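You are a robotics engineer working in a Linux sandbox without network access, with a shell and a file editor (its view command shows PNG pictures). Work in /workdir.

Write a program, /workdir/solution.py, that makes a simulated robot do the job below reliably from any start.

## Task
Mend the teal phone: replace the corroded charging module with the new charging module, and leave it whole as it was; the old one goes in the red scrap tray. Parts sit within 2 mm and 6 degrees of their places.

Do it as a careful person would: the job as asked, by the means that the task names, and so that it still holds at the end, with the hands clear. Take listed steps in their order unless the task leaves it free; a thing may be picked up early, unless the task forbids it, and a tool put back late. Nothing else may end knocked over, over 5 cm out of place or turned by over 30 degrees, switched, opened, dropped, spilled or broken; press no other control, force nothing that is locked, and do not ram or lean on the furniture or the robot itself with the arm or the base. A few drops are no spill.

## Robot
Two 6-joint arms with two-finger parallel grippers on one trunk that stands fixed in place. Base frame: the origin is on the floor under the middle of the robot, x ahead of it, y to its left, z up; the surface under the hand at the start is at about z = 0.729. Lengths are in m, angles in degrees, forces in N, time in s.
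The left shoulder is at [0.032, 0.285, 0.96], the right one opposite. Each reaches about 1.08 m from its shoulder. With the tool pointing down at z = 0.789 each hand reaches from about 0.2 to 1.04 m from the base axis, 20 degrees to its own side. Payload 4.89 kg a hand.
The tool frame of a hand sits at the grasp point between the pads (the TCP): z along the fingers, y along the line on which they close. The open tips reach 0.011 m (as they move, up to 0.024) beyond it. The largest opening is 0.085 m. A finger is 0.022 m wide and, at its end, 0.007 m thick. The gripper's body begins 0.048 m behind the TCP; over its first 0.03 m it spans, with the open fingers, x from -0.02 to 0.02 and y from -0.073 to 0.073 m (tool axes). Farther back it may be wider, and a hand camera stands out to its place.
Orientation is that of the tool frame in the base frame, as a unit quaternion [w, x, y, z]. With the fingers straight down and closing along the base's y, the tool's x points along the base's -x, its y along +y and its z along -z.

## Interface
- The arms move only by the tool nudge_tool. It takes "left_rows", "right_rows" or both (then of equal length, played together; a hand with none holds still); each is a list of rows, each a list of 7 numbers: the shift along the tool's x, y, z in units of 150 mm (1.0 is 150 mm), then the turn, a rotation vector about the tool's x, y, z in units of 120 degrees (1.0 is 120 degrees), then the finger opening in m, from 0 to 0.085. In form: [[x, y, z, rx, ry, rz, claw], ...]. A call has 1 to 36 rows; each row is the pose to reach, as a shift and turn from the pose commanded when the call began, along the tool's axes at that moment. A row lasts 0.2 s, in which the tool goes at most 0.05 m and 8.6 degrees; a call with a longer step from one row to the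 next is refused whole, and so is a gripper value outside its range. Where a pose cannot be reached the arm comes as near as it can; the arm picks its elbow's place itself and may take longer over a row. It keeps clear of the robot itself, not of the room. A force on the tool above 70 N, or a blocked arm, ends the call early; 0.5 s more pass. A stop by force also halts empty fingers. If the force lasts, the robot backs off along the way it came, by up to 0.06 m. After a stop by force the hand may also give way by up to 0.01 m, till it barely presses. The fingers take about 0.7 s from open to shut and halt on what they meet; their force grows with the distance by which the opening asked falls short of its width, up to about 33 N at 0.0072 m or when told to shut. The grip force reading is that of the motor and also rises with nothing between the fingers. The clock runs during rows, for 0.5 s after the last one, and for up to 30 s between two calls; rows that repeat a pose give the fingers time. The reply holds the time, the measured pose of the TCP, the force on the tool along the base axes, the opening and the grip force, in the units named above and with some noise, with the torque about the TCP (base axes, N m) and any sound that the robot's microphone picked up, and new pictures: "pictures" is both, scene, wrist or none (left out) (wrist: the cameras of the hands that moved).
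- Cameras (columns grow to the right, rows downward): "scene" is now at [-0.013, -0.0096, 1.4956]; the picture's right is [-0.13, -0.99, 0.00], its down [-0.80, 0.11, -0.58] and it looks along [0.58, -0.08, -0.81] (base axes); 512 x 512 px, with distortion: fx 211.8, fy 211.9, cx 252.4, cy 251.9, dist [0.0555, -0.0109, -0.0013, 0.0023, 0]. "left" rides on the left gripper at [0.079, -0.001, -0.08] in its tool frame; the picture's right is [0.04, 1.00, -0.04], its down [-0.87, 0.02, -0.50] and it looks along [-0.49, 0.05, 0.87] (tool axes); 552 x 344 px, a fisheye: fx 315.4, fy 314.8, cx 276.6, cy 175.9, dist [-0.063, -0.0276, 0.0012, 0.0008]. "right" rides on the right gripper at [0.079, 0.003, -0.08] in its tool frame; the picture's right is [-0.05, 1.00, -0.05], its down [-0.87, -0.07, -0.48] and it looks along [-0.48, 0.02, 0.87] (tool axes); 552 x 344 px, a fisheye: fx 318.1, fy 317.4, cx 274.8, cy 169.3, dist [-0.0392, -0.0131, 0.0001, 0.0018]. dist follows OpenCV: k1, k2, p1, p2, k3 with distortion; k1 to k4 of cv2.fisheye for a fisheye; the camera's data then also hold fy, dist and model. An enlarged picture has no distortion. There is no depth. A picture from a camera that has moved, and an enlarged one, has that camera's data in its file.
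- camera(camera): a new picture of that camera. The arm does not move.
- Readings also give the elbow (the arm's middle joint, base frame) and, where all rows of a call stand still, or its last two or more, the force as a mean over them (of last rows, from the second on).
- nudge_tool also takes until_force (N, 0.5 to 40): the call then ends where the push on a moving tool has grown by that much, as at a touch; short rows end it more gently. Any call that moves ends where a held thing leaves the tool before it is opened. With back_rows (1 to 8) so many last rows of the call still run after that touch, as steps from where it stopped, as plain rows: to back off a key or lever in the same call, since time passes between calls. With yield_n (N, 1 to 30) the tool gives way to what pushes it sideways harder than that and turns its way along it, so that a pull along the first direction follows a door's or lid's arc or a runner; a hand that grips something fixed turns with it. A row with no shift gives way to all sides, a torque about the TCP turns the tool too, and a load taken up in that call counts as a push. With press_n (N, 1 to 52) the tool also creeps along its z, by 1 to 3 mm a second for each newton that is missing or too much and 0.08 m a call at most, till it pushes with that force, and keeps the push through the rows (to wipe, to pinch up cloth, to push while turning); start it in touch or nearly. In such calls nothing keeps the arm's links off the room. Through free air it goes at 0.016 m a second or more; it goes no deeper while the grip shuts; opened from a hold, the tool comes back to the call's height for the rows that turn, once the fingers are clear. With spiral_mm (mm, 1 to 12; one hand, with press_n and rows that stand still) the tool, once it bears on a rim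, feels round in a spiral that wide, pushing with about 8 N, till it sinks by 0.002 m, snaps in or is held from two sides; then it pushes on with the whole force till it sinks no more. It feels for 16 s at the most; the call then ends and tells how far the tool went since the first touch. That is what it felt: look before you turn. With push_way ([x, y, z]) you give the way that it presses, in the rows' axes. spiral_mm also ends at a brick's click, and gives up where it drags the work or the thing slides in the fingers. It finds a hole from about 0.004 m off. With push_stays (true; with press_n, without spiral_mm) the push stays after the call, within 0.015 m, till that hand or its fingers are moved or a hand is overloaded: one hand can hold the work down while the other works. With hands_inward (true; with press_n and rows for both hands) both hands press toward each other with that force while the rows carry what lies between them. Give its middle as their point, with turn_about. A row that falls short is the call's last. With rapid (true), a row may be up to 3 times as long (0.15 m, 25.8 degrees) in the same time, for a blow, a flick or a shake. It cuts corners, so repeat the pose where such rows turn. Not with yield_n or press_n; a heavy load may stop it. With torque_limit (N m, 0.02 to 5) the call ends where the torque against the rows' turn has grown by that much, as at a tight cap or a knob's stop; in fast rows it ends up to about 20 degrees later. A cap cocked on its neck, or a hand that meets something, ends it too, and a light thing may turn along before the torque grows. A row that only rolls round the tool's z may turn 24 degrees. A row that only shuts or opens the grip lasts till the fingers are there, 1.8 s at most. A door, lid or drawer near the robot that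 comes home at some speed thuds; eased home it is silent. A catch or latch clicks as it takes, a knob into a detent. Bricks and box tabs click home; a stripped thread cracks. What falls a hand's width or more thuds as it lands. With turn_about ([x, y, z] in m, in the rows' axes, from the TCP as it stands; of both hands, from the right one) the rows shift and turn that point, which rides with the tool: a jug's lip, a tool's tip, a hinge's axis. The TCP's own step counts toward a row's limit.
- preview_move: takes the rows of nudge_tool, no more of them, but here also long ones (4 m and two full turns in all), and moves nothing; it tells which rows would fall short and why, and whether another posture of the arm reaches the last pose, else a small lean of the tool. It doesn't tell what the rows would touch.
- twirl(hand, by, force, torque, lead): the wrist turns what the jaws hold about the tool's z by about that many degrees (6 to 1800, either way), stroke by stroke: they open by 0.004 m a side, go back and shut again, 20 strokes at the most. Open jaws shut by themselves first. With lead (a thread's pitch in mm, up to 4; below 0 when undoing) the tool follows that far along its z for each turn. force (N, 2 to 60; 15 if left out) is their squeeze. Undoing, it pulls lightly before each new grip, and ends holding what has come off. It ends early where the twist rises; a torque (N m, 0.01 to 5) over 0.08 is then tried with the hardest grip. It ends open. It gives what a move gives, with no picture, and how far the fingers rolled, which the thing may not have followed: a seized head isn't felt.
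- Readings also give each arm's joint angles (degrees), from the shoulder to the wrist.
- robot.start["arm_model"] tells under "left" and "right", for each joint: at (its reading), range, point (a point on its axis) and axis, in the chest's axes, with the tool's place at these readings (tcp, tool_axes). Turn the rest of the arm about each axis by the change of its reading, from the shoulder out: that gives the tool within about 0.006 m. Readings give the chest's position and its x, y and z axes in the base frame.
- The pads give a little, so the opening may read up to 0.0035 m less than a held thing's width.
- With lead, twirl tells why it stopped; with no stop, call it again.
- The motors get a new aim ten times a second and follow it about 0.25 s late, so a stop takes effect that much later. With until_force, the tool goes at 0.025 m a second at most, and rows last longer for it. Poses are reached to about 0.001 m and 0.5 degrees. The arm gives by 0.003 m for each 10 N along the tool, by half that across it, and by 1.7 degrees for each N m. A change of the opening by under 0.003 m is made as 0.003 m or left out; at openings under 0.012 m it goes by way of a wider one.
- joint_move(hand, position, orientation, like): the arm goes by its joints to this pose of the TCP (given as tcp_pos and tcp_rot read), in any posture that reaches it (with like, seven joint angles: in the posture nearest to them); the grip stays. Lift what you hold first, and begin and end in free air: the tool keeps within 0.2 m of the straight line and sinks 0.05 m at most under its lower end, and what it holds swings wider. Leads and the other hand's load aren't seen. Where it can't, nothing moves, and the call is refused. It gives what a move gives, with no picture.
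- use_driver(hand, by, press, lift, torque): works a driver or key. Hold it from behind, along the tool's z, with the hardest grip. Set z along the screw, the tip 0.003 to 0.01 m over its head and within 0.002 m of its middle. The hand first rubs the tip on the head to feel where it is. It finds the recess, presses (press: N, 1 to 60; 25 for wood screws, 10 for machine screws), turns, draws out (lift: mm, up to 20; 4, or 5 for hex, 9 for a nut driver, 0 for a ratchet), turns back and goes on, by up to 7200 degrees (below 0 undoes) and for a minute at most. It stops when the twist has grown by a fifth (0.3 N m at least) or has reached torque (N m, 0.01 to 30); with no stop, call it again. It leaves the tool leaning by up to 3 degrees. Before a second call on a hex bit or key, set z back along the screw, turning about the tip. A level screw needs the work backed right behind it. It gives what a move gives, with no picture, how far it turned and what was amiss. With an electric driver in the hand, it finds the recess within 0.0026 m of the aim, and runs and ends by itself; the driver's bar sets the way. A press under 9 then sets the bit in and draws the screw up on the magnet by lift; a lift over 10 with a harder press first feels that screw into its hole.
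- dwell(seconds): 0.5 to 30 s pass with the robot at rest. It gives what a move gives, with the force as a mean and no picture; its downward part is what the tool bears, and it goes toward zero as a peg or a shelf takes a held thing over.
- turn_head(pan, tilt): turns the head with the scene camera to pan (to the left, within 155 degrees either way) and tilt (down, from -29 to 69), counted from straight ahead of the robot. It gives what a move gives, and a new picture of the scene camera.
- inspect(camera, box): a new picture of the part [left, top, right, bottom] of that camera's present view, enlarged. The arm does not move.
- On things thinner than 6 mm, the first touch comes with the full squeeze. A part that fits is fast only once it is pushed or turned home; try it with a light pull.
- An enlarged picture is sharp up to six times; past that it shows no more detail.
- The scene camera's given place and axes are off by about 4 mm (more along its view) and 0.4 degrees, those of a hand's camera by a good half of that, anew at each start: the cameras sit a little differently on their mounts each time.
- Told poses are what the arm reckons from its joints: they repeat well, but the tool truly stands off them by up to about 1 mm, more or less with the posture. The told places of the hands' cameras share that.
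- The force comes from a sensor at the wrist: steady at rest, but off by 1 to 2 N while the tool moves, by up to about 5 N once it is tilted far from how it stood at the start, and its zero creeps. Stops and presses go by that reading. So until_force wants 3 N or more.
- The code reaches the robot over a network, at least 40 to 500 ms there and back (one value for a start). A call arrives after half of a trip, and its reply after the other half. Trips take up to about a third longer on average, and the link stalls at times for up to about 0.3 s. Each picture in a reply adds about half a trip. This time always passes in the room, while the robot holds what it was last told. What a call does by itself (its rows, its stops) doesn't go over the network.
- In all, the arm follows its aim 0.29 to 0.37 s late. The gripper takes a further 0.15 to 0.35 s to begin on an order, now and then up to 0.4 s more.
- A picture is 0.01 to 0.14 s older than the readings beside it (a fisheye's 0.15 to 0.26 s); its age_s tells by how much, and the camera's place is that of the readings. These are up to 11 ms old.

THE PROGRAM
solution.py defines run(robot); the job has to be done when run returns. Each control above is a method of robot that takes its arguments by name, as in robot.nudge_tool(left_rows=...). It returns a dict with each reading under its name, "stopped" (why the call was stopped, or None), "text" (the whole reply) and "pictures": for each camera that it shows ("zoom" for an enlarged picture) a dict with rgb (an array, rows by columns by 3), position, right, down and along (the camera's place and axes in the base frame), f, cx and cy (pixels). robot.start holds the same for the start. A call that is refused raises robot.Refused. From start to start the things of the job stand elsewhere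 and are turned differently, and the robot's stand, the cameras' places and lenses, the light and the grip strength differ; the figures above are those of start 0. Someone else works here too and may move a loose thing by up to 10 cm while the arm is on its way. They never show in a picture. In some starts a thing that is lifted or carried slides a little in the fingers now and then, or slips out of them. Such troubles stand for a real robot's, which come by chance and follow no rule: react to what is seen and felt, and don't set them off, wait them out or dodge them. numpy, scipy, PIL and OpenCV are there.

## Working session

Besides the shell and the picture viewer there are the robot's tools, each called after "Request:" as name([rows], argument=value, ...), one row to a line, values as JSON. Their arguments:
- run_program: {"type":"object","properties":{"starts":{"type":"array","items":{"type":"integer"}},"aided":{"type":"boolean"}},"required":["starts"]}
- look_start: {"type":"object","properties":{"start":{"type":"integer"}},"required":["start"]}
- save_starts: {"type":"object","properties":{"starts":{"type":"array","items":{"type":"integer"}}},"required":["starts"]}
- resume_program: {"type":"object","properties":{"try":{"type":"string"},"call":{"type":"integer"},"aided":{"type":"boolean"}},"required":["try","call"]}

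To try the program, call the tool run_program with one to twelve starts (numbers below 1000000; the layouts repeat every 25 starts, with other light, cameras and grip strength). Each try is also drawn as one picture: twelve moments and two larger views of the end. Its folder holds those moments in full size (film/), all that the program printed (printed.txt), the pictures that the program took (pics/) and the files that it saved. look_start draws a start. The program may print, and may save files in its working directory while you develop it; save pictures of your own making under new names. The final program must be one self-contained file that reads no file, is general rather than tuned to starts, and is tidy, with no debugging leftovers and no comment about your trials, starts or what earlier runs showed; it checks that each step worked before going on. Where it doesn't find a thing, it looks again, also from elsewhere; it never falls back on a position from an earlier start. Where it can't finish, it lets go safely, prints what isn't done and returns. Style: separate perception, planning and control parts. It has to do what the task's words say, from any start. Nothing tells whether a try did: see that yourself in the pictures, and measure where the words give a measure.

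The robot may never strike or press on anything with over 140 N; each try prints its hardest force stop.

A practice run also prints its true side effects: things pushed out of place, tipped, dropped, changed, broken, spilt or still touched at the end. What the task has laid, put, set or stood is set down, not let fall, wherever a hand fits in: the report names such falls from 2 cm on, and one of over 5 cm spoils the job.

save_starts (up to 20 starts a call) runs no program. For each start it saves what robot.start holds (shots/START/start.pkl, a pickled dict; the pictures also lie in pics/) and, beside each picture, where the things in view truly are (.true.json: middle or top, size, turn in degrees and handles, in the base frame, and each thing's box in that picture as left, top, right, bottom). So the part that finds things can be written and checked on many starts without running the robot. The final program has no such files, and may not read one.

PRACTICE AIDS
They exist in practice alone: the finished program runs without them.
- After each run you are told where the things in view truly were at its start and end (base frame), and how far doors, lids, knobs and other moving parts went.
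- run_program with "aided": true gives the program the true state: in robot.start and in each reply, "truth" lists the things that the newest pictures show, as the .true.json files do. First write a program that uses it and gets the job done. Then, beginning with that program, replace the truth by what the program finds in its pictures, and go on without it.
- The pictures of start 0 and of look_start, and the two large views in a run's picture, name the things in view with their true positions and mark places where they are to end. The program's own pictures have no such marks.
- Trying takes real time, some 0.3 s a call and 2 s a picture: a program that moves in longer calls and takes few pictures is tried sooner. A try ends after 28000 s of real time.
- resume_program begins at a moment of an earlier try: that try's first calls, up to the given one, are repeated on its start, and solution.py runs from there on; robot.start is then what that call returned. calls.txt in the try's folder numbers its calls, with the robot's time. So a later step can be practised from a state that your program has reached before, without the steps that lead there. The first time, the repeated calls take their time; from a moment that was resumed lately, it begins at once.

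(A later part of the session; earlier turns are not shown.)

```bash
cd /workdir && cat src/1_model.py && cat src/2_perception.py
```

```text
"""Mend the teal phone: swap its corroded charging module for the new one.

The right hand takes the phone apart from the top (cover, battery, speaker, link strip), lays the parts on the
bench mat, puts the corroded module in the scrap tray and builds the phone up again round the new module.
Every part is looked at before it is taken and after it is seated, and is pressed till it snaps. One that has been
moved or has slipped is searched for, raked into the open if need be, and turned face up with the left hand's help.

Sections: geometry, what the things look like, perception, planning, control, the job.
Poses are 4 x 4 matrices in metres. A part's frame lies in the middle of its top face with z up; once the part
is fitted, x points to the phone's camera end. The phone's frame lies amid the holder's four screw heads.
"""
from collections import Counter
from contextlib import suppress
from dataclasses import dataclass, replace
from itertools import product

import cv2
import numpy as np
from scipy import fft
from scipy.optimize import least_squares
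from scipy.spatial.transform import Rotation

MM = 1e-3


class Setback(Exception):
    """A step went wrong in a way that another attempt may put right."""


class Stray(Setback):
    """A part shows at a place but lies on neither face."""

    def __init__(self, part, place):
        super().__init__(f"the {part.name} does not lie flat")
        self.place = place


def ask(robot, control, **arguments):
    """Call one of the robot's controls; a refusal counts as a setback."""
    try:
        return getattr(robot, control)(**arguments)
    except robot.Refused as refusal:
        raise Setback(f"{control} was refused: {refusal}") from refusal


# ======================================================================================================
# Geometry
# ======================================================================================================

inv = np.linalg.inv


def pose(position=(0, 0, 0), yaw=0.0, pitch=0.0, roll=0.0):
    matrix = np.eye(4)
    matrix[:3, :3] = Rotation.from_euler("ZYX", [yaw, pitch, roll], degrees=True).as_matrix()
    matrix[:3, 3] = position
    return matrix


def twist(vector):
    """The pose of a shift (first three numbers) and a rotation vector (last three)."""
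    matrix = np.eye(4)
    matrix[:3, :3] = Rotation.from_rotvec(vector[3:]).as_matrix()
    matrix[:3, 3] = vector[:3]
    return matrix


def untwist(matrix):
    return np.r_[matrix[:3, 3], Rotation.from_matrix(matrix[:3, :3]).as_rotvec()]


def apply(matrix, points):
    return np.asarray(points, float) @ matrix[:3, :3].T + matrix[:3, 3]


def shifted(matrix, by):
    return pose(by) @ matrix


def raised(matrix, by):
    return shifted(matrix, (0, 0, by))


def at_height(matrix, z):
    return raised(matrix, z - matrix[2, 3])


def yaw_of(matrix):
    return np.degrees(np.arctan2(matrix[1, 0] - matrix[0, 1], matrix[0, 0] + matrix[1, 1]))


def tilt_of(matrix):
    return np.degrees(np.arccos(np.clip(matrix[2, 2], -1, 1)))


def levelled(matrix):
    return pose(matrix[:3, 3], yaw_of(matrix))


def apart(first, second):
    """Level distance between two poses."""
    return np.linalg.norm(first[:2, 3] - second[:2, 3])


def wrap(angle):
    return (angle + 180) % 360 - 180


def square(centre, half):
    """Corners of a level square."""
    return np.asarray(centre) + half * np.array([[1, 1, 0], [1, -1, 0], [-1, -1, 0], [-1, 1, 0]])


def outside(points, place, half):
    """How far points lie outside a level rectangle round a pose; negative within it."""
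    return (np.abs(apply(inv(levelled(place)), points)[..., :2]) - half).max(-1)


def blocked(points, eye, boxes):
    """Which points are hidden from the eye by axis-parallel boxes, each a (low corner, high corner)."""
    hidden = np.zeros(points.shape[:-1], bool)
    rays = eye - points + 1e-12
    for low, high in boxes:
        first, second = (low - points) / rays, (high - points) / rays
        enter, leave = np.minimum(first, second).max(-1), np.maximum(first, second).min(-1)
        hidden |= (enter < leave) & (leave > 0) & (enter < 1)
    return hidden


# ======================================================================================================
# What the things look like: millimetres at nominal size; the true size is measured on the holder
# ======================================================================================================

COLOURS = {
    "teal": (35, 115, 120), "blue": (55, 85, 140), "brown": (115, 85, 62), "orange": (205, 122, 42),
    "yellow": (215, 180, 60), "red": (170, 42, 36), "black": (48, 48, 48), "white": (190, 190, 190),
}


@dataclass(frozen=True)
class Block:
    """A box; one without thickness is a print on a face."""
    colour: str
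    centre: tuple
    half: tuple
    top: float = 0.0
    thick: float = 0.0
    radius: float = 0.0             # of the corners, seen from above
    bevel: float = 0.0              # radius of the upper and lower edges
    yaw: float = 0.0
    sides: tuple = (0, 1, 2, 3)     # those that show as an edge: +x, +y, -x, -y


@dataclass(frozen=True)
class Hold:
    """A way to take a part."""
    width: float                    # between the fingers
    depth: float                    # of the fingertips below the part's top
    at: tuple = (0, 0)
    yaw: float = 0.0
    play: float = 7.0               # how much wider than the part the fingers come down


@dataclass(frozen=True)
class Part:
    name: str
    blocks: tuple
    seat: tuple                     # x and z of the part's frame in the phone's
    holds: tuple                    # those for which the fingers have room inside the phone
    spare_holds: tuple
    relay: tuple                    # two holds that two hands can have at once, one from each face
    press_opening: float = 0.0      # of the fingers, for pressing it home
    press_yaw: float = 0.0


def module_blocks(board, port):
    return (Block(board, (0, 0), (11.5, 20.9), thick=4.4, radius=1.2, bevel=0.65),
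            Block(port, (-7.5, 0), (3.8, 4.15), top=0.15, sides=(0, 1, 3)),
            Block(board, (16.3, 0), (4.5, 7.25), top=-2.65, thick=1.75, sides=(0, 1, 3)),
            Block("yellow", (16.45, 0), (2.45, 5.3), top=-2.65))


COVER_ENDS = (Hold(62.9, 9.0, (-35, 0)), Hold(62.9, 9.0, (35, 0)))
COVER = Part(
    "back cover",
    (Block("teal", (0, 0), (69.0, 31.4), thick=12.2, radius=7.7, bevel=1.0),
     Block("white", (-23.0, -2.1), (11.65, 18.95), yaw=4.0)),
    seat=(0, 12.7), holds=(Hold(62.9, 9.0),), spare_holds=COVER_ENDS, relay=COVER_ENDS)

BATTERY_SIDES, BATTERY_ENDS = Hold(46.0, 6.0), Hold(58.5, 6.0, yaw=90)
BATTERY = Part(
    "battery",
    (Block("black", (0, 0), (29.25, 23.0), thick=7.6, radius=1.5, bevel=1.15),
     Block("white", (-7.3, 0), (14.75, 18.9)),
     Block("yellow", (20.35, 0), (2.75, 22.05))),
    seat=(-0.9, 10.2), holds=(BATTERY_SIDES,), relay=(BATTERY_SIDES, BATTERY_ENDS),
    spare_holds=(BATTERY_ENDS, replace(BATTERY_SIDES, at=(-20, 0)), replace(BATTERY_ENDS, at=(0, -14)),
                 replace(BATTERY_SIDES, at=(20, 0)), replace(BATTERY_ENDS, at=(0, 14))))

SPEAKER_ENDS, SPEAKER_SIDES = Hold(53.2, 6.2), Hold(22.4, 5.0, yaw=90)
SPEAKER = Part(
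    "speaker box",
    (Block("black", (0, 0), (11.2, 26.5), thick=4.4, radius=1.0, bevel=1.05),
     Block("white", (0, -13.6), (7.4, 9.5), radius=5.4),
     Block("black", (0, -25.0), (10.0, 1.3), top=-4.4, thick=4.8, sides=()),
     Block("black", (0, 25.0), (10.0, 1.3), top=-4.4, thick=4.8, sides=())),
    seat=(-52.8, 10.5), holds=(SPEAKER_ENDS,), relay=(SPEAKER_ENDS, SPEAKER_SIDES),
    spare_holds=tuple(replace(SPEAKER_SIDES, at=(0, y)) for y in (0, -16, 16)))

STRIP_PLUGS = (Hold(14.7, 4.2, (31, 0)), Hold(14.7, 4.2, (-31, 0)))
STRIP = Part(
    "link strip",
    (Block("orange", (0, 0), (30.2, 7.3), top=-6.55, thick=0.9, sides=(1, 3)),
     Block("white", (-34.85, 0), (4.75, 7.35), thick=7.45, bevel=0.5),
     Block("white", (34.85, 0), (4.75, 7.35), thick=7.45, bevel=0.5),
     Block("white", (-34.85, 0), (3.2, 5.8)),
     Block("white", (34.85, 0), (3.2, 5.8))),
    seat=(-0.9, 9.0), holds=STRIP_PLUGS[:1], relay=STRIP_PLUGS, press_opening=63, press_yaw=90,
    spare_holds=(STRIP_PLUGS[1], *(Hold(9.5, 5.0, at, yaw=90) for at in product((34.85, -34.85), (5.5, -5.5)))))

MODULE_ENDS, MODULE_SIDES = Hold(41.8, 3.4, play=5), Hold(23.0, 3.6, yaw=90, play=4)
NEW_MODULE = Part(
    "new module", module_blocks("blue", "white"),
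    seat=(-52.8, 5.9), holds=(MODULE_ENDS, MODULE_SIDES), relay=(MODULE_ENDS, Hold(32.0, 3.8, (4.5, 0), yaw=90)),
    spare_holds=tuple(replace(MODULE_SIDES, at=(0, y), play=7) for y in (-19, 19)))
OLD_MODULE = replace(NEW_MODULE, name="corroded module", blocks=module_blocks("brown", "brown"),
                     holds=(MODULE_SIDES, replace(MODULE_ENDS, play=3)))

STACK = (STRIP, SPEAKER, BATTERY, COVER)       # what lies over the module, in the order of fitting


def overturned(part):
    """A part that has rolled onto its face, as a part of its own."""
    height = max(block.thick - block.top for block in part.blocks)
    blocks = tuple(replace(block, top=block.thick - block.top - height) for block in part.blocks if block.thick)
    holds = tuple(replace(hold, depth=0.8 * height) for hold in part.relay)
    return Part(f"overturned {part.name}", blocks, part.seat, holds, spare_holds=(), relay=holds)


UNDERSIDES = {part: overturned(part) for part in (*STACK, OLD_MODULE, NEW_MODULE)}
OTHER_SIDE = {**UNDERSIDES, **{underside: part for part, underside in UNDERSIDES.items()}}

SCREWS = np.array([(x * 80.5, y * 25.1, 0) for x in (-1, 1) for y in (-1, 1)])
SCREW_RADIUS = 3.2
HOLDER_PLATE = Block("white", (0, 0), (100.3, 57.5), top=-4.2, thick=16.8, radius=6.0)
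CLOSED_PHONE = (
    HOLDER_PLATE,
    Block("black", (-80.4, 0), (10.8, 35.4), thick=4.0),
    Block("black", (80.4, 0), (10.8, 35.4), thick=4.0),
    *(replace(block, top=COVER.seat[1]) for block in COVER.blocks),
)
PHONE_HALF = (91.2, 35.4)   # with its clamps
BOARD_LEVEL = -21.0         # parts board and bench mat, in the phone's frame
MAT_LEVEL = -28.4
TRAY_HALF = (50.0, 40.0)
TRAY_FLOOR = 4.0            # above the board
TRAY_HEIGHT = 20.0
PROUD = 1.2                 # a part that lies in its seat stands so much higher till it is pressed home


class Shape:
    """Blocks at their true size, as outline points with normals and as coloured points on the top faces."""

    def __init__(self, blocks, scale=1.0):
        unit = scale * MM
        size = max(np.hypot(*np.add(np.abs(block.centre), block.half)) for block in blocks)
        outline = [(owner, *spot) for owner, block in enumerate(blocks) for spot in self._outline(block, size / 16)]
        self.owners, points, self.normals = map(np.array, zip(*outline))
        self.points = points * unit
        self.radius, self.half = size * unit, np.abs(self.points[:, :2]).max(0)
        self.height = max(block.thick - block.top for block in blocks) * unit
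        self.thick, self.bevel = np.array([(block.thick, block.bevel) for block in blocks])[self.owners].T * unit
        self.solids = [self._core(block) * unit for block in blocks if block.thick]
        self.faces = [(block.colour, self._face(block, blocks[i + 1:]) * unit) for i, block in enumerate(blocks)]

    @staticmethod
    def _frame(block):
        return pose((*block.centre, block.top), block.yaw)

    @staticmethod
    def _core(block):
        half = np.subtract(block.half, 0.1 + 0.3 * max(block.radius, block.bevel))
        skin = 0.1 + 0.3 * block.bevel
        return np.array([[*(block.centre - half), block.top - block.thick + skin],
                         [*(block.centre + half), block.top - skin]])

    @classmethod
    def _outline(cls, block, spacing):
        for side in block.sides:
            frame = cls._frame(block) @ pose(yaw=90 * side)
            out, along = block.half[::-1] if side % 2 else block.half
            straight = along - max(block.radius, 1.0)
            spots = [(out, y, 1, 0) for y in np.linspace(-straight, straight, max(3, round(2 * straight / spacing)))]
            if block.radius > 2:
                spots += [(out + block.radius * (np.cos(a) - 1), along + block.radius * (np.sin(a) - 1),
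                           np.cos(a), np.sin(a)) for a in np.radians([18, 36, 54, 72])]
            for x, y, *normal in spots:
                yield apply(frame, (x, y, 0)), frame[:3, :2] @ normal

    @classmethod
    def _face(cls, block, above):
        steps = np.linspace(-0.85, 0.85, 9)
        points = apply(cls._frame(block), [(x * block.half[0], y * block.half[1], 0) for x in steps for y in steps])
        for other in above:
            bare = (np.abs(apply(inv(cls._frame(other)), points)[:, :2]) > np.add(other.half, 1.0)).any(1)
            points = points[bare] if bare.any() else points
        return points

    def surround(self, margin):
        """Points round the shape, about a margin outside it."""
        return self.points + margin * self.normals

    def outline_from(self, eye):
        """The outline points for an eye in the shape's frame, which of them it sees and which lie at a wall's foot."""
        sight = eye - self.points
        lean = np.arctan2((sight * self.normals).sum(1), sight[:, 2])
        foot = (lean > 0) & (self.thick > 0)
        drop = np.where(foot, self.thick - self.bevel, self.bevel) + self.bevel * np.sin(lean)
        points = self.points - self.normals * (self.bevel * (1 - np.cos(lean)))[:, None] - np.outer(drop, (0, 0, 1))
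        return points, ~blocked(points, eye, self.solids), foot


MAX_OPENING = 0.085


def finger_reach(opening):
    """How far the fingertips stand beyond the grasp point; the linkage pushes them out as it shuts."""
    return np.interp(opening / MM, [0, 8, 15, 25, 35, 45, 55, 65, 75, 85],
                     [24.0, 24.3, 24.3, 23.9, 23.2, 21.8, 20.1, 17.7, 14.6, 11.0]) * MM


def finger_boxes(opening):
    """Boxes round the pads, links and body of a gripper, in the hand's frame."""
    side, tip = opening / 2 / MM, -finger_reach(opening) / MM
    boxes = [((-38, -45, 48), (38, 45, 150))]
    for x, near, far, low, high in ((12, side - 1, side + 9, tip - 1, tip + 40),
                                    (15, side + 5, side + 24, tip + 14, tip + 60),
                                    (21, side + 5, 75, tip + 36, 90)):
        boxes += [((-x, near, low), (x, far, high)), ((-x, -far, low), (x, -near, high))]
    return np.array(boxes) * MM


# ======================================================================================================
# Perception
# ======================================================================================================

def told_pose(picture):
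    """A camera's pose as the robot tells it: x right, y down, z along the view."""
    matrix = pose(picture["position"])
    axes = np.column_stack([picture["right"], picture["down"], picture["along"]])
    matrix[:3, :3] = Rotation.from_matrix(axes).as_matrix()
< truncated lines 352-424 >
...shape[1::-1]) - 4)).all(-1)
        if self.fingers:
            to_hand = inv(self.fingers[0])
            seen &= ~blocked(apply(to_hand, points), apply(to_hand, self.eye), self.fingers[1])
        return seen

    def colours(self, points):
        """The colours seen at a two-dimensional array of points."""
        pixels = self.project(points).astype(np.float32)
        seen = cv2.remap(self.rgb, pixels[..., 0], pixels[..., 1], cv2.INTER_LINEAR, borderMode=cv2.BORDER_REPLICATE)
        return seen * self.camera.balance

    def plan(self, centre, half, step):
        """A level grid of points (rows along x, columns along y) and the colours seen on it."""
        offsets = np.arange(-round(half / step), round(half / step) + 1) * step
        points = np.stack(np.meshgrid(offsets, offsets, [0.0], indexing="ij"), -1)[:, :, 0] + centre
        return points, self.colours(points)

    def likeness(self, rgb, colour):
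        """From 0 to 1, how well colours of this picture pass for a named one, be it paler or deeper."""
        seen, wanted = chroma(rgb), chroma(COLOURS[colour])
        strength = np.clip(seen @ wanted / (wanted @ wanted + 1e-9), 0.6, 1.8)
        miss = np.linalg.norm(seen - strength[..., None] * wanted, axis=-1) / (0.17 + 0.12 * np.linalg.norm(wanted))
        shade = np.log((rgb.mean(-1) + 12) / (self.light + 12))
        darkest, lightest = {"black": (-9, -0.65), "white": (-0.45, 9), "brown": (-1.3, -0.2)}.get(colour, (-1.6, 9))
        return np.exp(-0.5 * (miss ** 2 + ((shade - np.clip(shade, darkest, lightest)) / 0.2) ** 2))

    def colour_match(self, shape, place):
        """How well the picture bears a shape's colours where it would lie."""
        marks = []
        for colour, face in shape.faces:
            points = apply(place, face)
            if (seen := self.shows(points)).any():
                marks.append(self.likeness(self.colours(points[None, seen])[0], colour).mean())
            elif not marks:
                return 0.0
        return np.sqrt(marks[0] * np.mean(marks))


@dataclass
class Sighting:
    pose: np.ndarray
    score: float


def best(sightings):
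    return max(sightings, key=lambda sighting: sighting.score)


def edge_directions(rgb):
    """Edge strength (0 to 1) and doubled edge angle at each pixel, as complex numbers."""
    smooth = cv2.GaussianBlur(np.log(rgb + 25).astype(np.float32), (0, 0), 1.1)
    along_x, along_y = np.gradient(smooth, axis=(0, 1))
    field = ((along_x + 1j * along_y) ** 2).sum(2)
    return field / ((along_x ** 2 + along_y ** 2).sum(2) + 0.04 ** 2)


def search(view, shape, centre, half, yaws=range(-180, 180, 5)):
    """The likeliest level pose of a shape within a square of a picture, by its outline and its colours."""
    step = shape.radius / 32
    margin = 44
    grid, rgb = view.plan(centre, half + margin * step, step)
    field = edge_directions(rgb) * view.shows(grid)
    size = [fft.next_fast_len(n) for n in field.shape]
    spectrum = fft.fft2(field.astype(np.complex64), size)
    candidates = []
    for yaw in yaws:
        place = pose(centre, yaw)
        points, seen, _ = shape.outline_from(apply(inv(place), view.eye))
        flat = view.slide(apply(place, points[seen]), centre[2]) - centre
        cells = np.round(flat[:, :2] / step).astype(int) % size
        normals = shape.normals[seen] @ place[:3, :3].T
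        template = np.zeros(size, np.complex64)
        np.add.at(template, tuple(cells.T), (normals[:, 0] + 1j * normals[:, 1]) ** 2 / len(normals))
        scores = fft.ifft2(spectrum * fft.fft2(template).conj()).real
        scores = scores[margin:len(grid) - margin, margin:len(grid) - margin]
        for _ in range(4):
            row, column = np.unravel_index(scores.argmax(), scores.shape)
            candidates.append((scores[row, column], grid[row + margin, column + margin], yaw))
            scores[max(row - 8, 0):row + 9, max(column - 8, 0):column + 9] = 0
    found = Sighting(pose(centre), 0.0)
    for outline_score, position, yaw in sorted(candidates, key=lambda candidate: -candidate[0]):
        if outline_score <= found.score:
            break
        place = pose(position, yaw)
        found = best([found, Sighting(place, outline_score * view.colour_match(shape, place))])
    return found


def resemblance(first, second):
    """From 0 to 1, how well two colours of one picture pass for the same surface."""
    shade = np.log((first.mean(-1) + 12) / (second.mean(-1) + 12))
    return np.exp(-0.5 * (np.sum((chroma(first) - chroma(second)) ** 2, -1) / 0.18 ** 2 + shade ** 2 / 0.35 ** 2))


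def trace_edges(view, points, normals, along, span, inside):
    """For each point, how far along its normal a face of the inside colour ends, and whether it clearly does."""
    step, flank = 0.7 * view.pixel_size(points.mean(0)), 5
    count = max(4, int(np.ceil(span / step)))
    offsets = np.arange(-count - flank, count + flank + 1) * step
    lines = points[:, None] + normals[:, None] * offsets[:, None]
    profile = np.mean([view.colours(lines + along[:, None] * k * step) for k in (-4, -2, 0, 2, 4)], 0)
    slope = 2 * np.linalg.norm(np.gradient(np.sqrt(profile + 4), axis=1), axis=2)[:, flank:-flank]
    within = resemblance(profile, inside[:, None])
    ends = 0.1 + within[:, :-2 * flank] * (1 - 0.6 * within[:, 2 * flank:])
    offsets = offsets[flank:-flank]
    crest = np.zeros_like(slope, bool)
    crest[:, 1:-1] = (slope[:, 1:-1] > slope[:, :-2]) & (slope[:, 1:-1] >= slope[:, 2:])
    merit = crest * slope ** 2 / (slope ** 2 + 0.5 ** 2) * ends * np.exp(-0.7 * (offsets / offsets[-1]) ** 2)
    peak = np.clip(merit.argmax(1), 1, 2 * count - 1)
    before, top, after = (slope[np.arange(len(points)), peak + k] for k in (-1, 0, 1))
    fraction = np.clip(0.5 * (after - before) / np.maximum(2 * top - before - after, 1e-6), -0.5, 0.5)
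    return offsets[peak] + fraction * step, crest.any(1) & (top > 0.25)


def sight_planes(view, shape, place, span, sunk):
    """Outline points of a shape, each with the plane through the eye and the edge seen near it.

    Also returns how many points were looked for. The wall feet of a sunk shape are taken to be hidden.
    """
    local, seen, foot = shape.outline_from(apply(inv(place), view.eye))
    usable = seen & view.shows(apply(place, local)) & ~(foot & sunk)
    if not usable.any():
        return np.zeros((0, 3)), np.zeros((0, 4)), 0
    faces = np.array([np.median(view.colours(apply(place, face)[None])[0], 0) for _, face in shape.faces])
    walls = view.colours(apply(place, local + np.outer(0.4 * shape.thick, (0, 0, 1)))[None])[0]
    inside = np.where(foot[:, None], walls, faces[shape.owners])[usable]
    points, normals = apply(place, local[usable]), shape.normals[usable] @ place[:3, :3].T
    along = np.cross(normals, place[:3, 2])
    offsets, clear = trace_edges(view, points, normals, along, span, inside)
    planes = np.cross(points + normals * offsets[:, None] - view.eye, along)[clear]
    planes /= np.linalg.norm(planes, axis=1, keepdims=True)
    return local[usable][clear], np.column_stack([planes, planes @ view.eye]), usable.sum()


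def fit(views, shape, guess, freedom, sunk=False, spans=(2.5, 1.5, 0.9, 0.6)):
    """Draw a shape's outline onto the edges in some pictures.

    freedom is how far the guess may be off, in its own frame: three shifts (mm) and three turns (degrees).
    The score is the share of the outline that was found, times the match of the colours.
    """
    unit = np.r_[np.multiply(freedom[:3], MM), np.radians(freedom[3:])]
    change, place = np.zeros(6), guess
    for span in spans:
        anchors, planes, sought = zip(*(sight_planes(view, shape, place, span * MM, sunk) for view in views))
        anchors, planes = np.vstack(anchors), np.vstack(planes)
        if len(anchors) < 15:
            return Sighting(guess, 0.0)
        for _ in range(7):
            miss = ((apply(place, anchors) * planes[:, :3]).sum(1) - planes[:, 3]) / MM
            across = planes[:, :3] @ place[:3, :3]
            slopes = np.column_stack([across, np.cross(anchors, across)]) * unit / MM
            weighted = slopes.T / (1 + (miss / (0.3 * span)) ** 2) / (0.5 * span) ** 2
            change = change - np.linalg.solve(weighted @ slopes + np.eye(6), weighted @ miss + change)
            place = guess @ twist(change * unit)
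    found = np.sum(np.abs(miss) < 0.35) / sum(sought)
    return Sighting(place, found * np.sqrt(max(view.colour_match(shape, place) for view in views)))


def fit_leaning(views, shape, guess, lean=10, sunk=False):
    """Fit a shape that may lean any way."""
    leans = [pose(pitch=pitch * lean, roll=roll * lean) for pitch, roll in ((0, 0), (1, 0), (-1, 0), (0, 1), (0, -1))]
    return best(fit(views, shape, guess @ lean, (6, 6, 10, 10, 10, 6), sunk) for lean in leans)


def recognise(view, shape, near, half, levels):
    """The likeliest pose of a shape that lies within a square round a point, at about one of some heights."""
    starts = [search(view, shape, view.slide(near, z), half).pose for z in levels]
    return fit_leaning([view], shape, best(fit_leaning([view], shape, start, lean=20) for start in starts).pose)


def find_screw(view, near, half):
    """The pixel of the bright screw head on a black clamp that lies near a point, or None."""
    step, radius = 0.25 * MM, SCREW_RADIUS * MM
    grid, rgb = view.plan(near, half + 2 * radius, step)
    reach = round(2 * radius / step)
    disc = (np.hypot(*np.mgrid[-reach:reach + 1, -reach:reach + 1]) * step < radius).astype(np.float32)
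    scores = cv2.matchTemplate(np.log(rgb.mean(2) + 12).astype(np.float32), disc, cv2.TM_CCOEFF_NORMED)
    row, column = np.unravel_index(scores.argmax(), scores.shape)
    if scores[row, column] < 0.7:
        return None
    centre = grid[row + reach, column + reach]
    angles = np.linspace(0, 2 * np.pi, 32, endpoint=False)
    normals = np.column_stack([np.cos(angles), np.sin(angles), 0 * angles])
    terms = np.column_stack([normals[:, :2], np.ones(len(angles))])
    for span in (1.2 * MM, 0.7 * MM):
        rim, head = centre + radius * normals, view.colours([[centre]])[0]
        offsets, clear = trace_edges(view, rim, normals, np.cross(normals, (0, 0, 1)), span, head)
        if not (clear & view.shows(rim)).all():
            return None
        solution = np.linalg.lstsq(terms, offsets, rcond=None)[0]
        centre, radius = centre + (*solution[:2], 0), radius + solution[2]
    return view.project(centre) if np.std(offsets - terms @ solution) < 0.09 * MM else None


def survey_holder(marks, guess):
    """The phone's pose and size and the hand camera's true seat, from (view, screw, pixel) marks.

    Also returns the typical miss, in mm.
    """
    unit = np.array([0.02, 0.02, 0.02, 10, 0.04, *[2 * MM] * 3, *np.radians([0.3] * 3)])

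    def unpack(values):
        values = values * unit
        return guess @ pose(values[:3], values[3]), 1 + values[4], twist(values[5:])

    def misses(values):
        phone, scale, correction = unpack(values)
        return np.concatenate([(view.project(apply(phone, screw * scale * MM), correction) - pixel)
                               * view.pixel_size(phone[:3, 3]) / MM for view, screw, pixel in marks])

    solution = least_squares(lambda values: np.r_[misses(values) / 0.1, values], np.zeros(len(unit)), loss="soft_l1",
                             f_scale=2.0).x
    return (*unpack(solution), np.median(np.abs(misses(solution))))


def balance_white(view, phone):
    """Set a camera's colour balance by the bare sides of the grey holder and the board beside it."""
    points = [(x, y, z) for x in range(-60, 61, 10) for y, z in ((-75, -21), (-48, -4), (48, -4), (75, -21))]
    view.camera.balance = np.ones(3)
    rgb = view.colours(apply(phone, np.array(points) * MM)[None])[0] + 1
    view.camera.balance = 1 / np.clip(np.median(rgb / rgb.mean(1, keepdims=True), axis=0), 0.75, 1.3)


def find_tray(view, centre, half):
    """The red tray (x along its length) within a square at half its height."""
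    step = 2 * MM
    grid, rgb = view.plan(centre, half, step)
    tint = chroma(rgb)
    red = ((tint[..., 0] > 0.4) & (tint[..., 1] > -0.6 * tint[..., 0])).astype(np.float32)
    red = cv2.morphologyEx(red, cv2.MORPH_CLOSE, np.ones((5, 5), np.uint8))
    seen = view.shows(grid).astype(np.float32)
    offsets = np.stack([*np.mgrid[-40:41, -40:41], np.zeros((81, 81))], -1) * step
    most, found = 0.0, Sighting(pose(centre), 0.0)
    for yaw in range(-90, 90, 5):
        inside = (np.abs(apply(pose(yaw=-yaw), offsets))[..., :2] < np.multiply(TRAY_HALF, MM)).all(2)
        kernel = cv2.GaussianBlur((inside / inside.sum()).astype(np.float32), (0, 0), 2)
        evidence, share = (cv2.filter2D(layer, -1, kernel, borderType=cv2.BORDER_CONSTANT)
                           for layer in ((1.4 * red - 0.4) * seen, seen))
        peak = np.unravel_index(evidence.argmax(), evidence.shape)
        if evidence[peak] > most:
            most, found = evidence[peak], Sighting(pose(grid[peak], yaw), evidence[peak] / max(share[peak], 0.35))
    return found


def find_newcomer(before, view, colour, centre, half, known):
    """Of the patches that an earlier picture lacks, the one most like a colour (x along its length), or None.

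    The known things, each a (pose, half size), are left out.
    """
    step = 1.5 * MM
    grid, rgb = view.plan(centre, half, step)
    earlier = before.colours(grid)
    changed = resemblance(rgb, earlier * np.median(rgb / (earlier + 1), axis=(0, 1))) < 0.4
    changed &= view.shows(grid) & before.shows(grid)
    for place, size in known:
        changed &= outside(view.slide(grid, place[2, 3]), place, size) > 0.012
    count, labels = cv2.connectedComponents(changed.astype(np.uint8))
    likeness, patches = view.likeness(rgb, colour), []
    for label in range(1, count):
        points, marks = grid[labels == label], likeness[labels == label]
        if len(points) * (step / MM) ** 2 > 100 and (score := np.percentile(marks, 85)) > 0.33:
            length = np.linalg.eigh(np.cov(points[:, :2].T, aweights=marks ** 2))[1][:, 1]
            middle = np.average(points, axis=0, weights=marks ** 2)
            patches.append(Sighting(pose(middle, np.degrees(np.arctan2(length[1], length[0]))), score))
    return best(patches).pose if patches else None


def find_free_mat(view, centre, half):
    """A grid on the bench, and how far each of its points lies from anything that is not bare green mat."""
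    step = 3 * MM
    grid, rgb = view.plan(centre, half, step)
    tint = chroma(cv2.GaussianBlur(rgb, (0, 0), 1.0))
    greenness = -tint.sum(2)
    least = max(0.4 * np.percentile(greenness, 75), 0.06)
    green = (greenness > least) & (-tint[..., 0] > least / 2) & (np.abs(edge_directions(rgb)) < 0.8)
    green &= view.shows(grid)
    room = cv2.distanceTransform(np.pad(green, 1).astype(np.uint8), cv2.DIST_L2, 5)[1:-1, 1:-1]
    return grid.reshape(-1, 3), room.ravel() * step
```

```bash
cd /workdir && sed -n 1,95p src/2_perception.py; cat dev/views.py; cat dev/hooks.py
```

```text
# ======================================================================================================
# Perception
# ======================================================================================================

def told_pose(picture):
    """A camera's pose as the robot tells it: x right, y down, z along the view."""
    matrix = pose(picture["position"])
    axes = np.column_stack([picture["right"], picture["down"], picture["along"]])
    matrix[:3, :3] = Rotation.from_matrix(axes).as_matrix()
    return matrix


def chroma(rgb):
    logs = np.log(np.asarray(rgb, float) + 12)
    return logs[..., [0, 2]] - logs[..., [1]]


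class Camera:
    """Takes enlarged pictures of chosen places. It rides on the given hand, or else stands still."""

    def __init__(self, robot, name, picture, hand=None):
        self.robot, self.name, self.lens, self.hand = robot, name, picture, hand
        self.mount = inv(hand.pose) @ told_pose(picture) if hand else told_pose(picture)
        self.correction = np.eye(4)
        self.balance = np.ones(3)

    def pixels(self, points):
        """Where points lie in the camera's own, distorted picture."""
        local = apply(inv(self.hand.pose @ self.mount if self.hand else self.mount), points)
        flat = local[:, :2] / np.maximum(local[:, 2:], 1e-3)
        radius = np.linalg.norm(flat, axis=1, keepdims=True) + 1e-9
        k = self.lens.get("dist", (0, 0))
        if self.lens.get("model") == "fisheye":
            angle = np.arctan(radius)
            flat = flat * angle * (1 + k[0] * angle ** 2 + k[1] * angle ** 4) / radius
        else:
            flat = flat * (1 + k[0] * np.minimum(radius, 1.3) ** 2 + k[1] * np.minimum(radius, 1.3) ** 4)
        return flat * self.lens["f"] + (self.lens["cx"], self.lens["cy"])

    def look(self, points):
        size = np.array(self.lens["rgb"].shape[1::-1])
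        pixels = self.pixels(points)
        low = np.clip(np.floor(pixels.min(0)), 0, size - 24)
        high = np.clip(np.ceil(pixels.max(0)), low + 24, size)
        reply = ask(self.robot, "inspect", camera=self.name, box=[int(v) for v in (*low, *high)])
        return View(reply["pictures"]["zoom"], self)


class View:
    """An enlarged picture, free of distortion, with the camera's place."""

    def __init__(self, picture, camera):
        self.camera = camera
        self.told = told_pose(picture)
        self.focal, self.centre = picture["f"], np.array([picture["cx"], picture["cy"]])
        self.rgb = cv2.GaussianBlur(np.asarray(picture["rgb"], np.float32), (0, 0), 0.8)
        self.light = np.percentile(self.rgb.mean(2), 80)
        self.fingers = (camera.hand.pose, finger_boxes(camera.hand.width)) if camera.hand else None

    @property
    def pose(self):
        return self.told @ self.camera.correction

    @property
    def eye(self):
        return self.pose[:3, 3]

    def project(self, points, correction=None):
        local = apply(inv(self.pose if correction is None else self.told @ correction), points)
        return local[..., :2] / np.maximum(local[..., 2:], 1e-3) * self.focal + self.centre

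    def pixel_size(self, point):
        return apply(inv(self.pose), point)[2] / self.focal

    def slide(self, points, z):
        """The points at height z that look the same as the given ones."""
        return self.eye + (points - self.eye) * (z - self.eye[2]) / (points[..., 2:] - self.eye[2])

    def shows(self, points):
        """Which points lie in the picture and clear of the fingers."""
        pixels = self.project(points)
        seen = ((pixels > 3) & (pixels < np.array(self.rgb.shape[1::-1]) - 4)).all(-1)
        if self.fingers:
            to_hand = inv(self.fingers[0])
            seen &= ~blocked(apply(to_hand, points), apply(to_hand, self.eye), self.fingers[1])
        return seen

    def colours(self, points):
        """The colours seen at a two-dimensional array of points."""
        pixels = self.project(points).astype(np.float32)
        seen = cv2.remap(self.rgb, pixels[..., 0], pixels[..., 1], cv2.INTER_LINEAR, borderMode=cv2.BORDER_REPLICATE)
        return seen * self.camera.balance

    def plan(self, centre, half, step):
        """A level grid of points (rows along x, columns along y) and the colours seen on it."""
"""views(run) -> {id: dict} straight from calls.pkl and the log, without replaying the program"""
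import sys; sys.path.insert(0,'/workdir/dev')
from replay import *
import re
def views(m, run):
    run='/workdir/runs/'+run; st,calls=pickle.load(open(run+'/calls.pkl','rb')); L=open(run+'/log.txt').read()
    z=sorted(glob.glob(run+'/pics/*_zoom.png'),key=lambda f:int(os.path.basename(f).split('_')[0]))
    P=lambda s:(lambda v:m.pose(np.array(v[:3])/1000,*v[3:]))([float(x) for x in s.replace('|',' ').split()])
    s=re.findall(r'survey \d+ \((.*?)\) scale (\S+) cam \((.*?)\)',L)[-1]; phone,scale,corr=P(s[0]),float(s[1]),P(s[2])
    phone=m.raised(phone,float(re.findall(r'touch_off (\S+)',L)[-1])/1000)
    bal={n:np.array(b.split(),float) for n,b in re.findall(r'balance (\w+) \[(.*?)\]',L)}
    out={}; last=st; truth={}
    for n,k,r in calls:
        if 'right_tcp_pos' in r: last=r
        for t in r.get('truth',[]): truth[t['name']]=t
        if n=='inspect':
            w,x,y,zz=last['right_tcp_rot']; hp=m.twist(np.r_[last['right_tcp_pos'],m.Rotation.from_quat([x,y,zz,w]).as_rotvec()])@m.Hand.TOOL_AXES
            c=k['camera']; i=len(out)+1
            out[i]=dict(pic=dict(r['pictures']['zoom'],file=z[i-1]),hand=(hp,last['right_gripper_width']) if c=='right' else None,correction=corr if c=='right' else np.eye(4),balance=bal[c],id=i,cam=c,truth=dict(truth),now={t['name']:t for t in r.get('truth',[])})
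    return out,m.Bench(phone,scale,np.array([0.032,-0.285,0.96]))


# ---------------- development hooks
import pickle as _pk, time as _tm, traceback as _tb, builtins as _bi
np.set_printoptions(precision=2, suppress=True, linewidth=220)
_S = dict(t=0, call=0, pic=0, truth={}, rep=None, calls=[])
_TN = {"back cover": "teal back cover", "battery": "flat battery", "speaker box": "speaker box", "link strip": "link strip",
       "corroded module": "corroded charging module", "new module": "charging module"}
_TN.update({'overturned ' + k: v for k, v in list(_TN.items())})
def _log(*a):
    with open('log.txt', 'a') as f: _bi.print('%3d %5.1f' % (_S['call'], _S['t']), *a, file=f)
def print(*a):
    _log('PRINT', *a); _bi.print(*[str(x)[:150] for x in a])
def _ps(T):
    e = Rotation.from_matrix(T[:3, :3]).as_euler('ZYX', degrees=True)
    return '(%.1f %.1f %.1f | %.1f %.1f %.1f)' % (*(T[:3, 3] * 1000), *e)
class _Robot:
    def __init__(s, r):
        s._r = r; s.start = r.start; s.Refused = r.Refused
    def __getattr__(s, n):
        def f(**k):
            if n == 'nudge_tool' and _S.get('drop') and len(k.get('right_rows', ())) > 6: r = _drop(s._r, k['right_rows'])
            else: r = getattr(s._r, n)(**k)
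            _S['call'] += 1; _S['t'] = r.get('time', _S['t'])
            for t in r.get('truth', []): _S['truth'][t['name']] = (t, _S['call'])
            if n == 'inspect': _S['pic'] += 1
            c = dict(r); c['pictures'] = {a: {x: (y if x != 'rgb' else y.shape) for x, y in b.items()} for a, b in r.get('pictures', {}).items()}
            _S['calls'].append((n, k, c))
            return r
        return f
_DROPS = 0
def _drop(robot, rows):
    _S['drop'] = 0; rng = _S['rng']; h = _S['rep'].hand; b = _S['rep'].bench
    P = np.array([apply(inv(b.phone) @ h.aim @ h.TOOL_AXES, np.array(r[:3]) * 0.15) for r in rows])
    near = [i for i in range(1, len(rows) - 1) if abs(P[i, 0]) < 0.16 and abs(P[i, 1]) < 0.24] or [2]
    i = max(int(rng.choice(near)) - 2, 0)
    rows = [list(r[:6]) + [min(r[6] + 0.014, 0.085) if n >= i else r[6]] for n, r in enumerate(rows[:i + 4])]
    r = robot.nudge_tool(right_rows=rows); t = r['text']
    r = robot.nudge_tool(right_rows=[[0] * 6 + [h.opening]] * 3); r['stopped'] = 'TEST DROP: the held thing left the tool'
    _log('  DROP', _S['rep'].held.name, [l for l in t.splitlines() if l.startswith('heard')])
    return r
def _maybe_drop(s, target):
    rng = _S.setdefault('rng', np.random.default_rng(int(s.bench.phone[0, 3] * 1e9) + int(_tm.time())))
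    key = (s.held.name, _S.get('step'))
    if key not in _S.setdefault('dropped', set()) and rng.random() < _DROPS: _S['drop'] = 1
    _S['dropped'].add(key)
def _wrap(owner, name, after=None, before=None):
    g = globals(); old = getattr(owner, name) if owner else g[name]
    def new(*a, **k):
        if before: before(*a, **k)
        r = old(*a, **k)
        if after: after(r, *a, **k)
        return r
    setattr(owner, name, new) if owner else g.__setitem__(name, new)
def _rel(T):
    b = _S['rep'].scout.bench
    return _ps(inv(b.phone) @ T) if b else _ps(T)
def _play_after(r, h, poses, **o):
    tip = h.pose @ pose((0, 0, -finger_reach(h.width)))
    snd = [l for l in _S['calls'][-1][2]['text'].splitlines() if l.startswith(('heard', 'stops so'))]
    _log('    mv' + 'L' * (h.side == 'left'), 'F' if o else ' ', 'tip', _rel(tip), 'err', (h.aim[:3, 3] - h.pose[:3, 3]) * 1000, 'w %.1f/%.1f g %.0f' % (h.width * 1000, h.opening * 1000, _S['calls'][-1][2][h.side + '_grasp_force']), 'f', h.force, *snd, (r or '')[28:70])
_wrap(Hand, '_play', _play_after)
_wrap(Camera, 'look', lambda v, *a: setattr(v, 'id', _S['pic']))
def _name(shape):
    b = _S['rep'].scout.bench
    return next((p for p, s in b.shapes.items() if s is shape), None) if b else None
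def _fit_after(r, views, shape, guess, *a, **k):
    p = _name(shape); b = _S['rep'].scout.bench; tr = ''
    if p and _TN[p.name] in _S['truth']:
        t, c = _S['truth'][_TN[p.name]]
        mid = apply(r.pose, [(shape.points[:, 0].max() + shape.points[:, 0].min()) / 2, 0, -shape.height / 2])
        tr = 'vs truth%s %s yaw %.1f tilt %d' % ('' if c == _S['call'] else '(old)', (mid - t['centre']) * 1000, wrap(yaw_of(r.pose) - t['yaw'] - 90), t['tilt'])
    _log('  fit', p.name if p else '', [v.id for v in views], 'score %.2f' % r.score, 'seat', _ps(inv(b.seat(p)) @ r.pose) if p else '', 'chg', _ps(inv(guess) @ r.pose), tr)
_wrap(None, 'fit', _fit_after)
_wrap(None, 'search', lambda r, v, sh, *a, **k: _log('  search', getattr(_name(sh), 'name', ''), v.id, 'score %.2f' % r.score, _ps(r.pose)))
_wrap(None, 'find_tray', lambda r, v, *a: _log('  tray', v.id, 'score %.2f' % r.score, _ps(r.pose), [_S['truth'].get('red scrap tray', [{}])[0].get(k) for k in ('centre', 'yaw')]))
_wrap(None, 'survey_holder', lambda r, m, g: _log('  survey', len(m), _ps(r[0]), 'scale %.4f' % r[1], 'cam', _ps(r[2]), 'miss %.3f' % r[3]))
_wrap(None, 'balance_white', lambda r, v, p: _log('  balance', v.camera.name, v.camera.balance, 'light %.0f' % v.light))
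_wrap(Repair, '__init__', lambda r, s, rb: _S.__setitem__('rep', s))
_wrap(Scout, 'touch_off', lambda r, s, p, sc: _log('  touch_off %.2f' % ((r[2, 3] - p[2, 3]) * 1000), _S['truth'].get('phone body', [None])[0]))
for _n in ('take_out', 'scrap', 'put_in', 'grasp', 'carry', 'lower', 'press_home', 'seek', 'hunt', 'let_go', 'turn_over', 'rake'):
    _wrap(Repair if hasattr(Repair, _n) else Scout, _n, None, lambda s, *a, _n=_n, **k: _log(('== ' if _n in ('take_out', 'scrap', 'put_in', 'loosen') else ' -') + _n, *[x.name for x in a if isinstance(x, Part)]))
for _n in ('take_out', 'scrap', 'put_in'): _wrap(Repair, _n, None, lambda *a, _n=_n: _S.__setitem__('step', _n))
_wrap(Repair, 'carry', lambda *a: _S.__setitem__('drop', 0), _maybe_drop)
_wrap(Repair, 'lower', lambda r, *a: _log('  rest %.1f' % (r * 1000)))
_wrap(Repair, 'feel_top', lambda r, *a: _log('  proud %.1f' % (r * 1000)))
_wrap(Scout, 'in_fingers', lambda r, s, p, g: _log('  slide', p.name, _ps(inv(g) @ r) if r is not None else None))
_wrap(None, 'find_screw', lambda r, v, n, h: r is None and _log('  no screw', v.id, n * 1000))
_wrap(Scout, 'newcomer', lambda r, s, p: _log('  newcomer', p.name, _S['pic'], None if r is None else _ps(r), _S['truth'].get(_TN[p.name], [{}])[0].get('centre')))
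def _leaflet(r, s):
    t = _S['truth'].get('port repair leaflet')
    if t and not _S.get('leaf'): _S['leaf'] = 1; s.scene.look(np.array(t[0]['centre']) + [[0.05, .2, .13], [-.1, -.2, -.13], [-.1, .2, -.13]]); _log('  leaflet', _S['pic'])
_wrap(Scout, 'look_over_bench', _leaflet)
_run = run
def run(robot):
    t0 = _tm.time()
    try:
        _run(_Robot(robot))
    except Exception:
        _log(_tb.format_exc()); _bi.print(_tb.format_exc()[-400:])
    st = dict(robot.start); st['pictures'] = {a: {x: (y if x != 'rgb' else y.shape) for x, y in b.items()} for a, b in st['pictures'].items()}
    _pk.dump((st, _S['calls']), open('calls.pkl', 'wb'))
    _log('real %.0f s cpu %.0f s pics %d' % (_tm.time() - t0, _tm.process_time(), _S['pic']))
```

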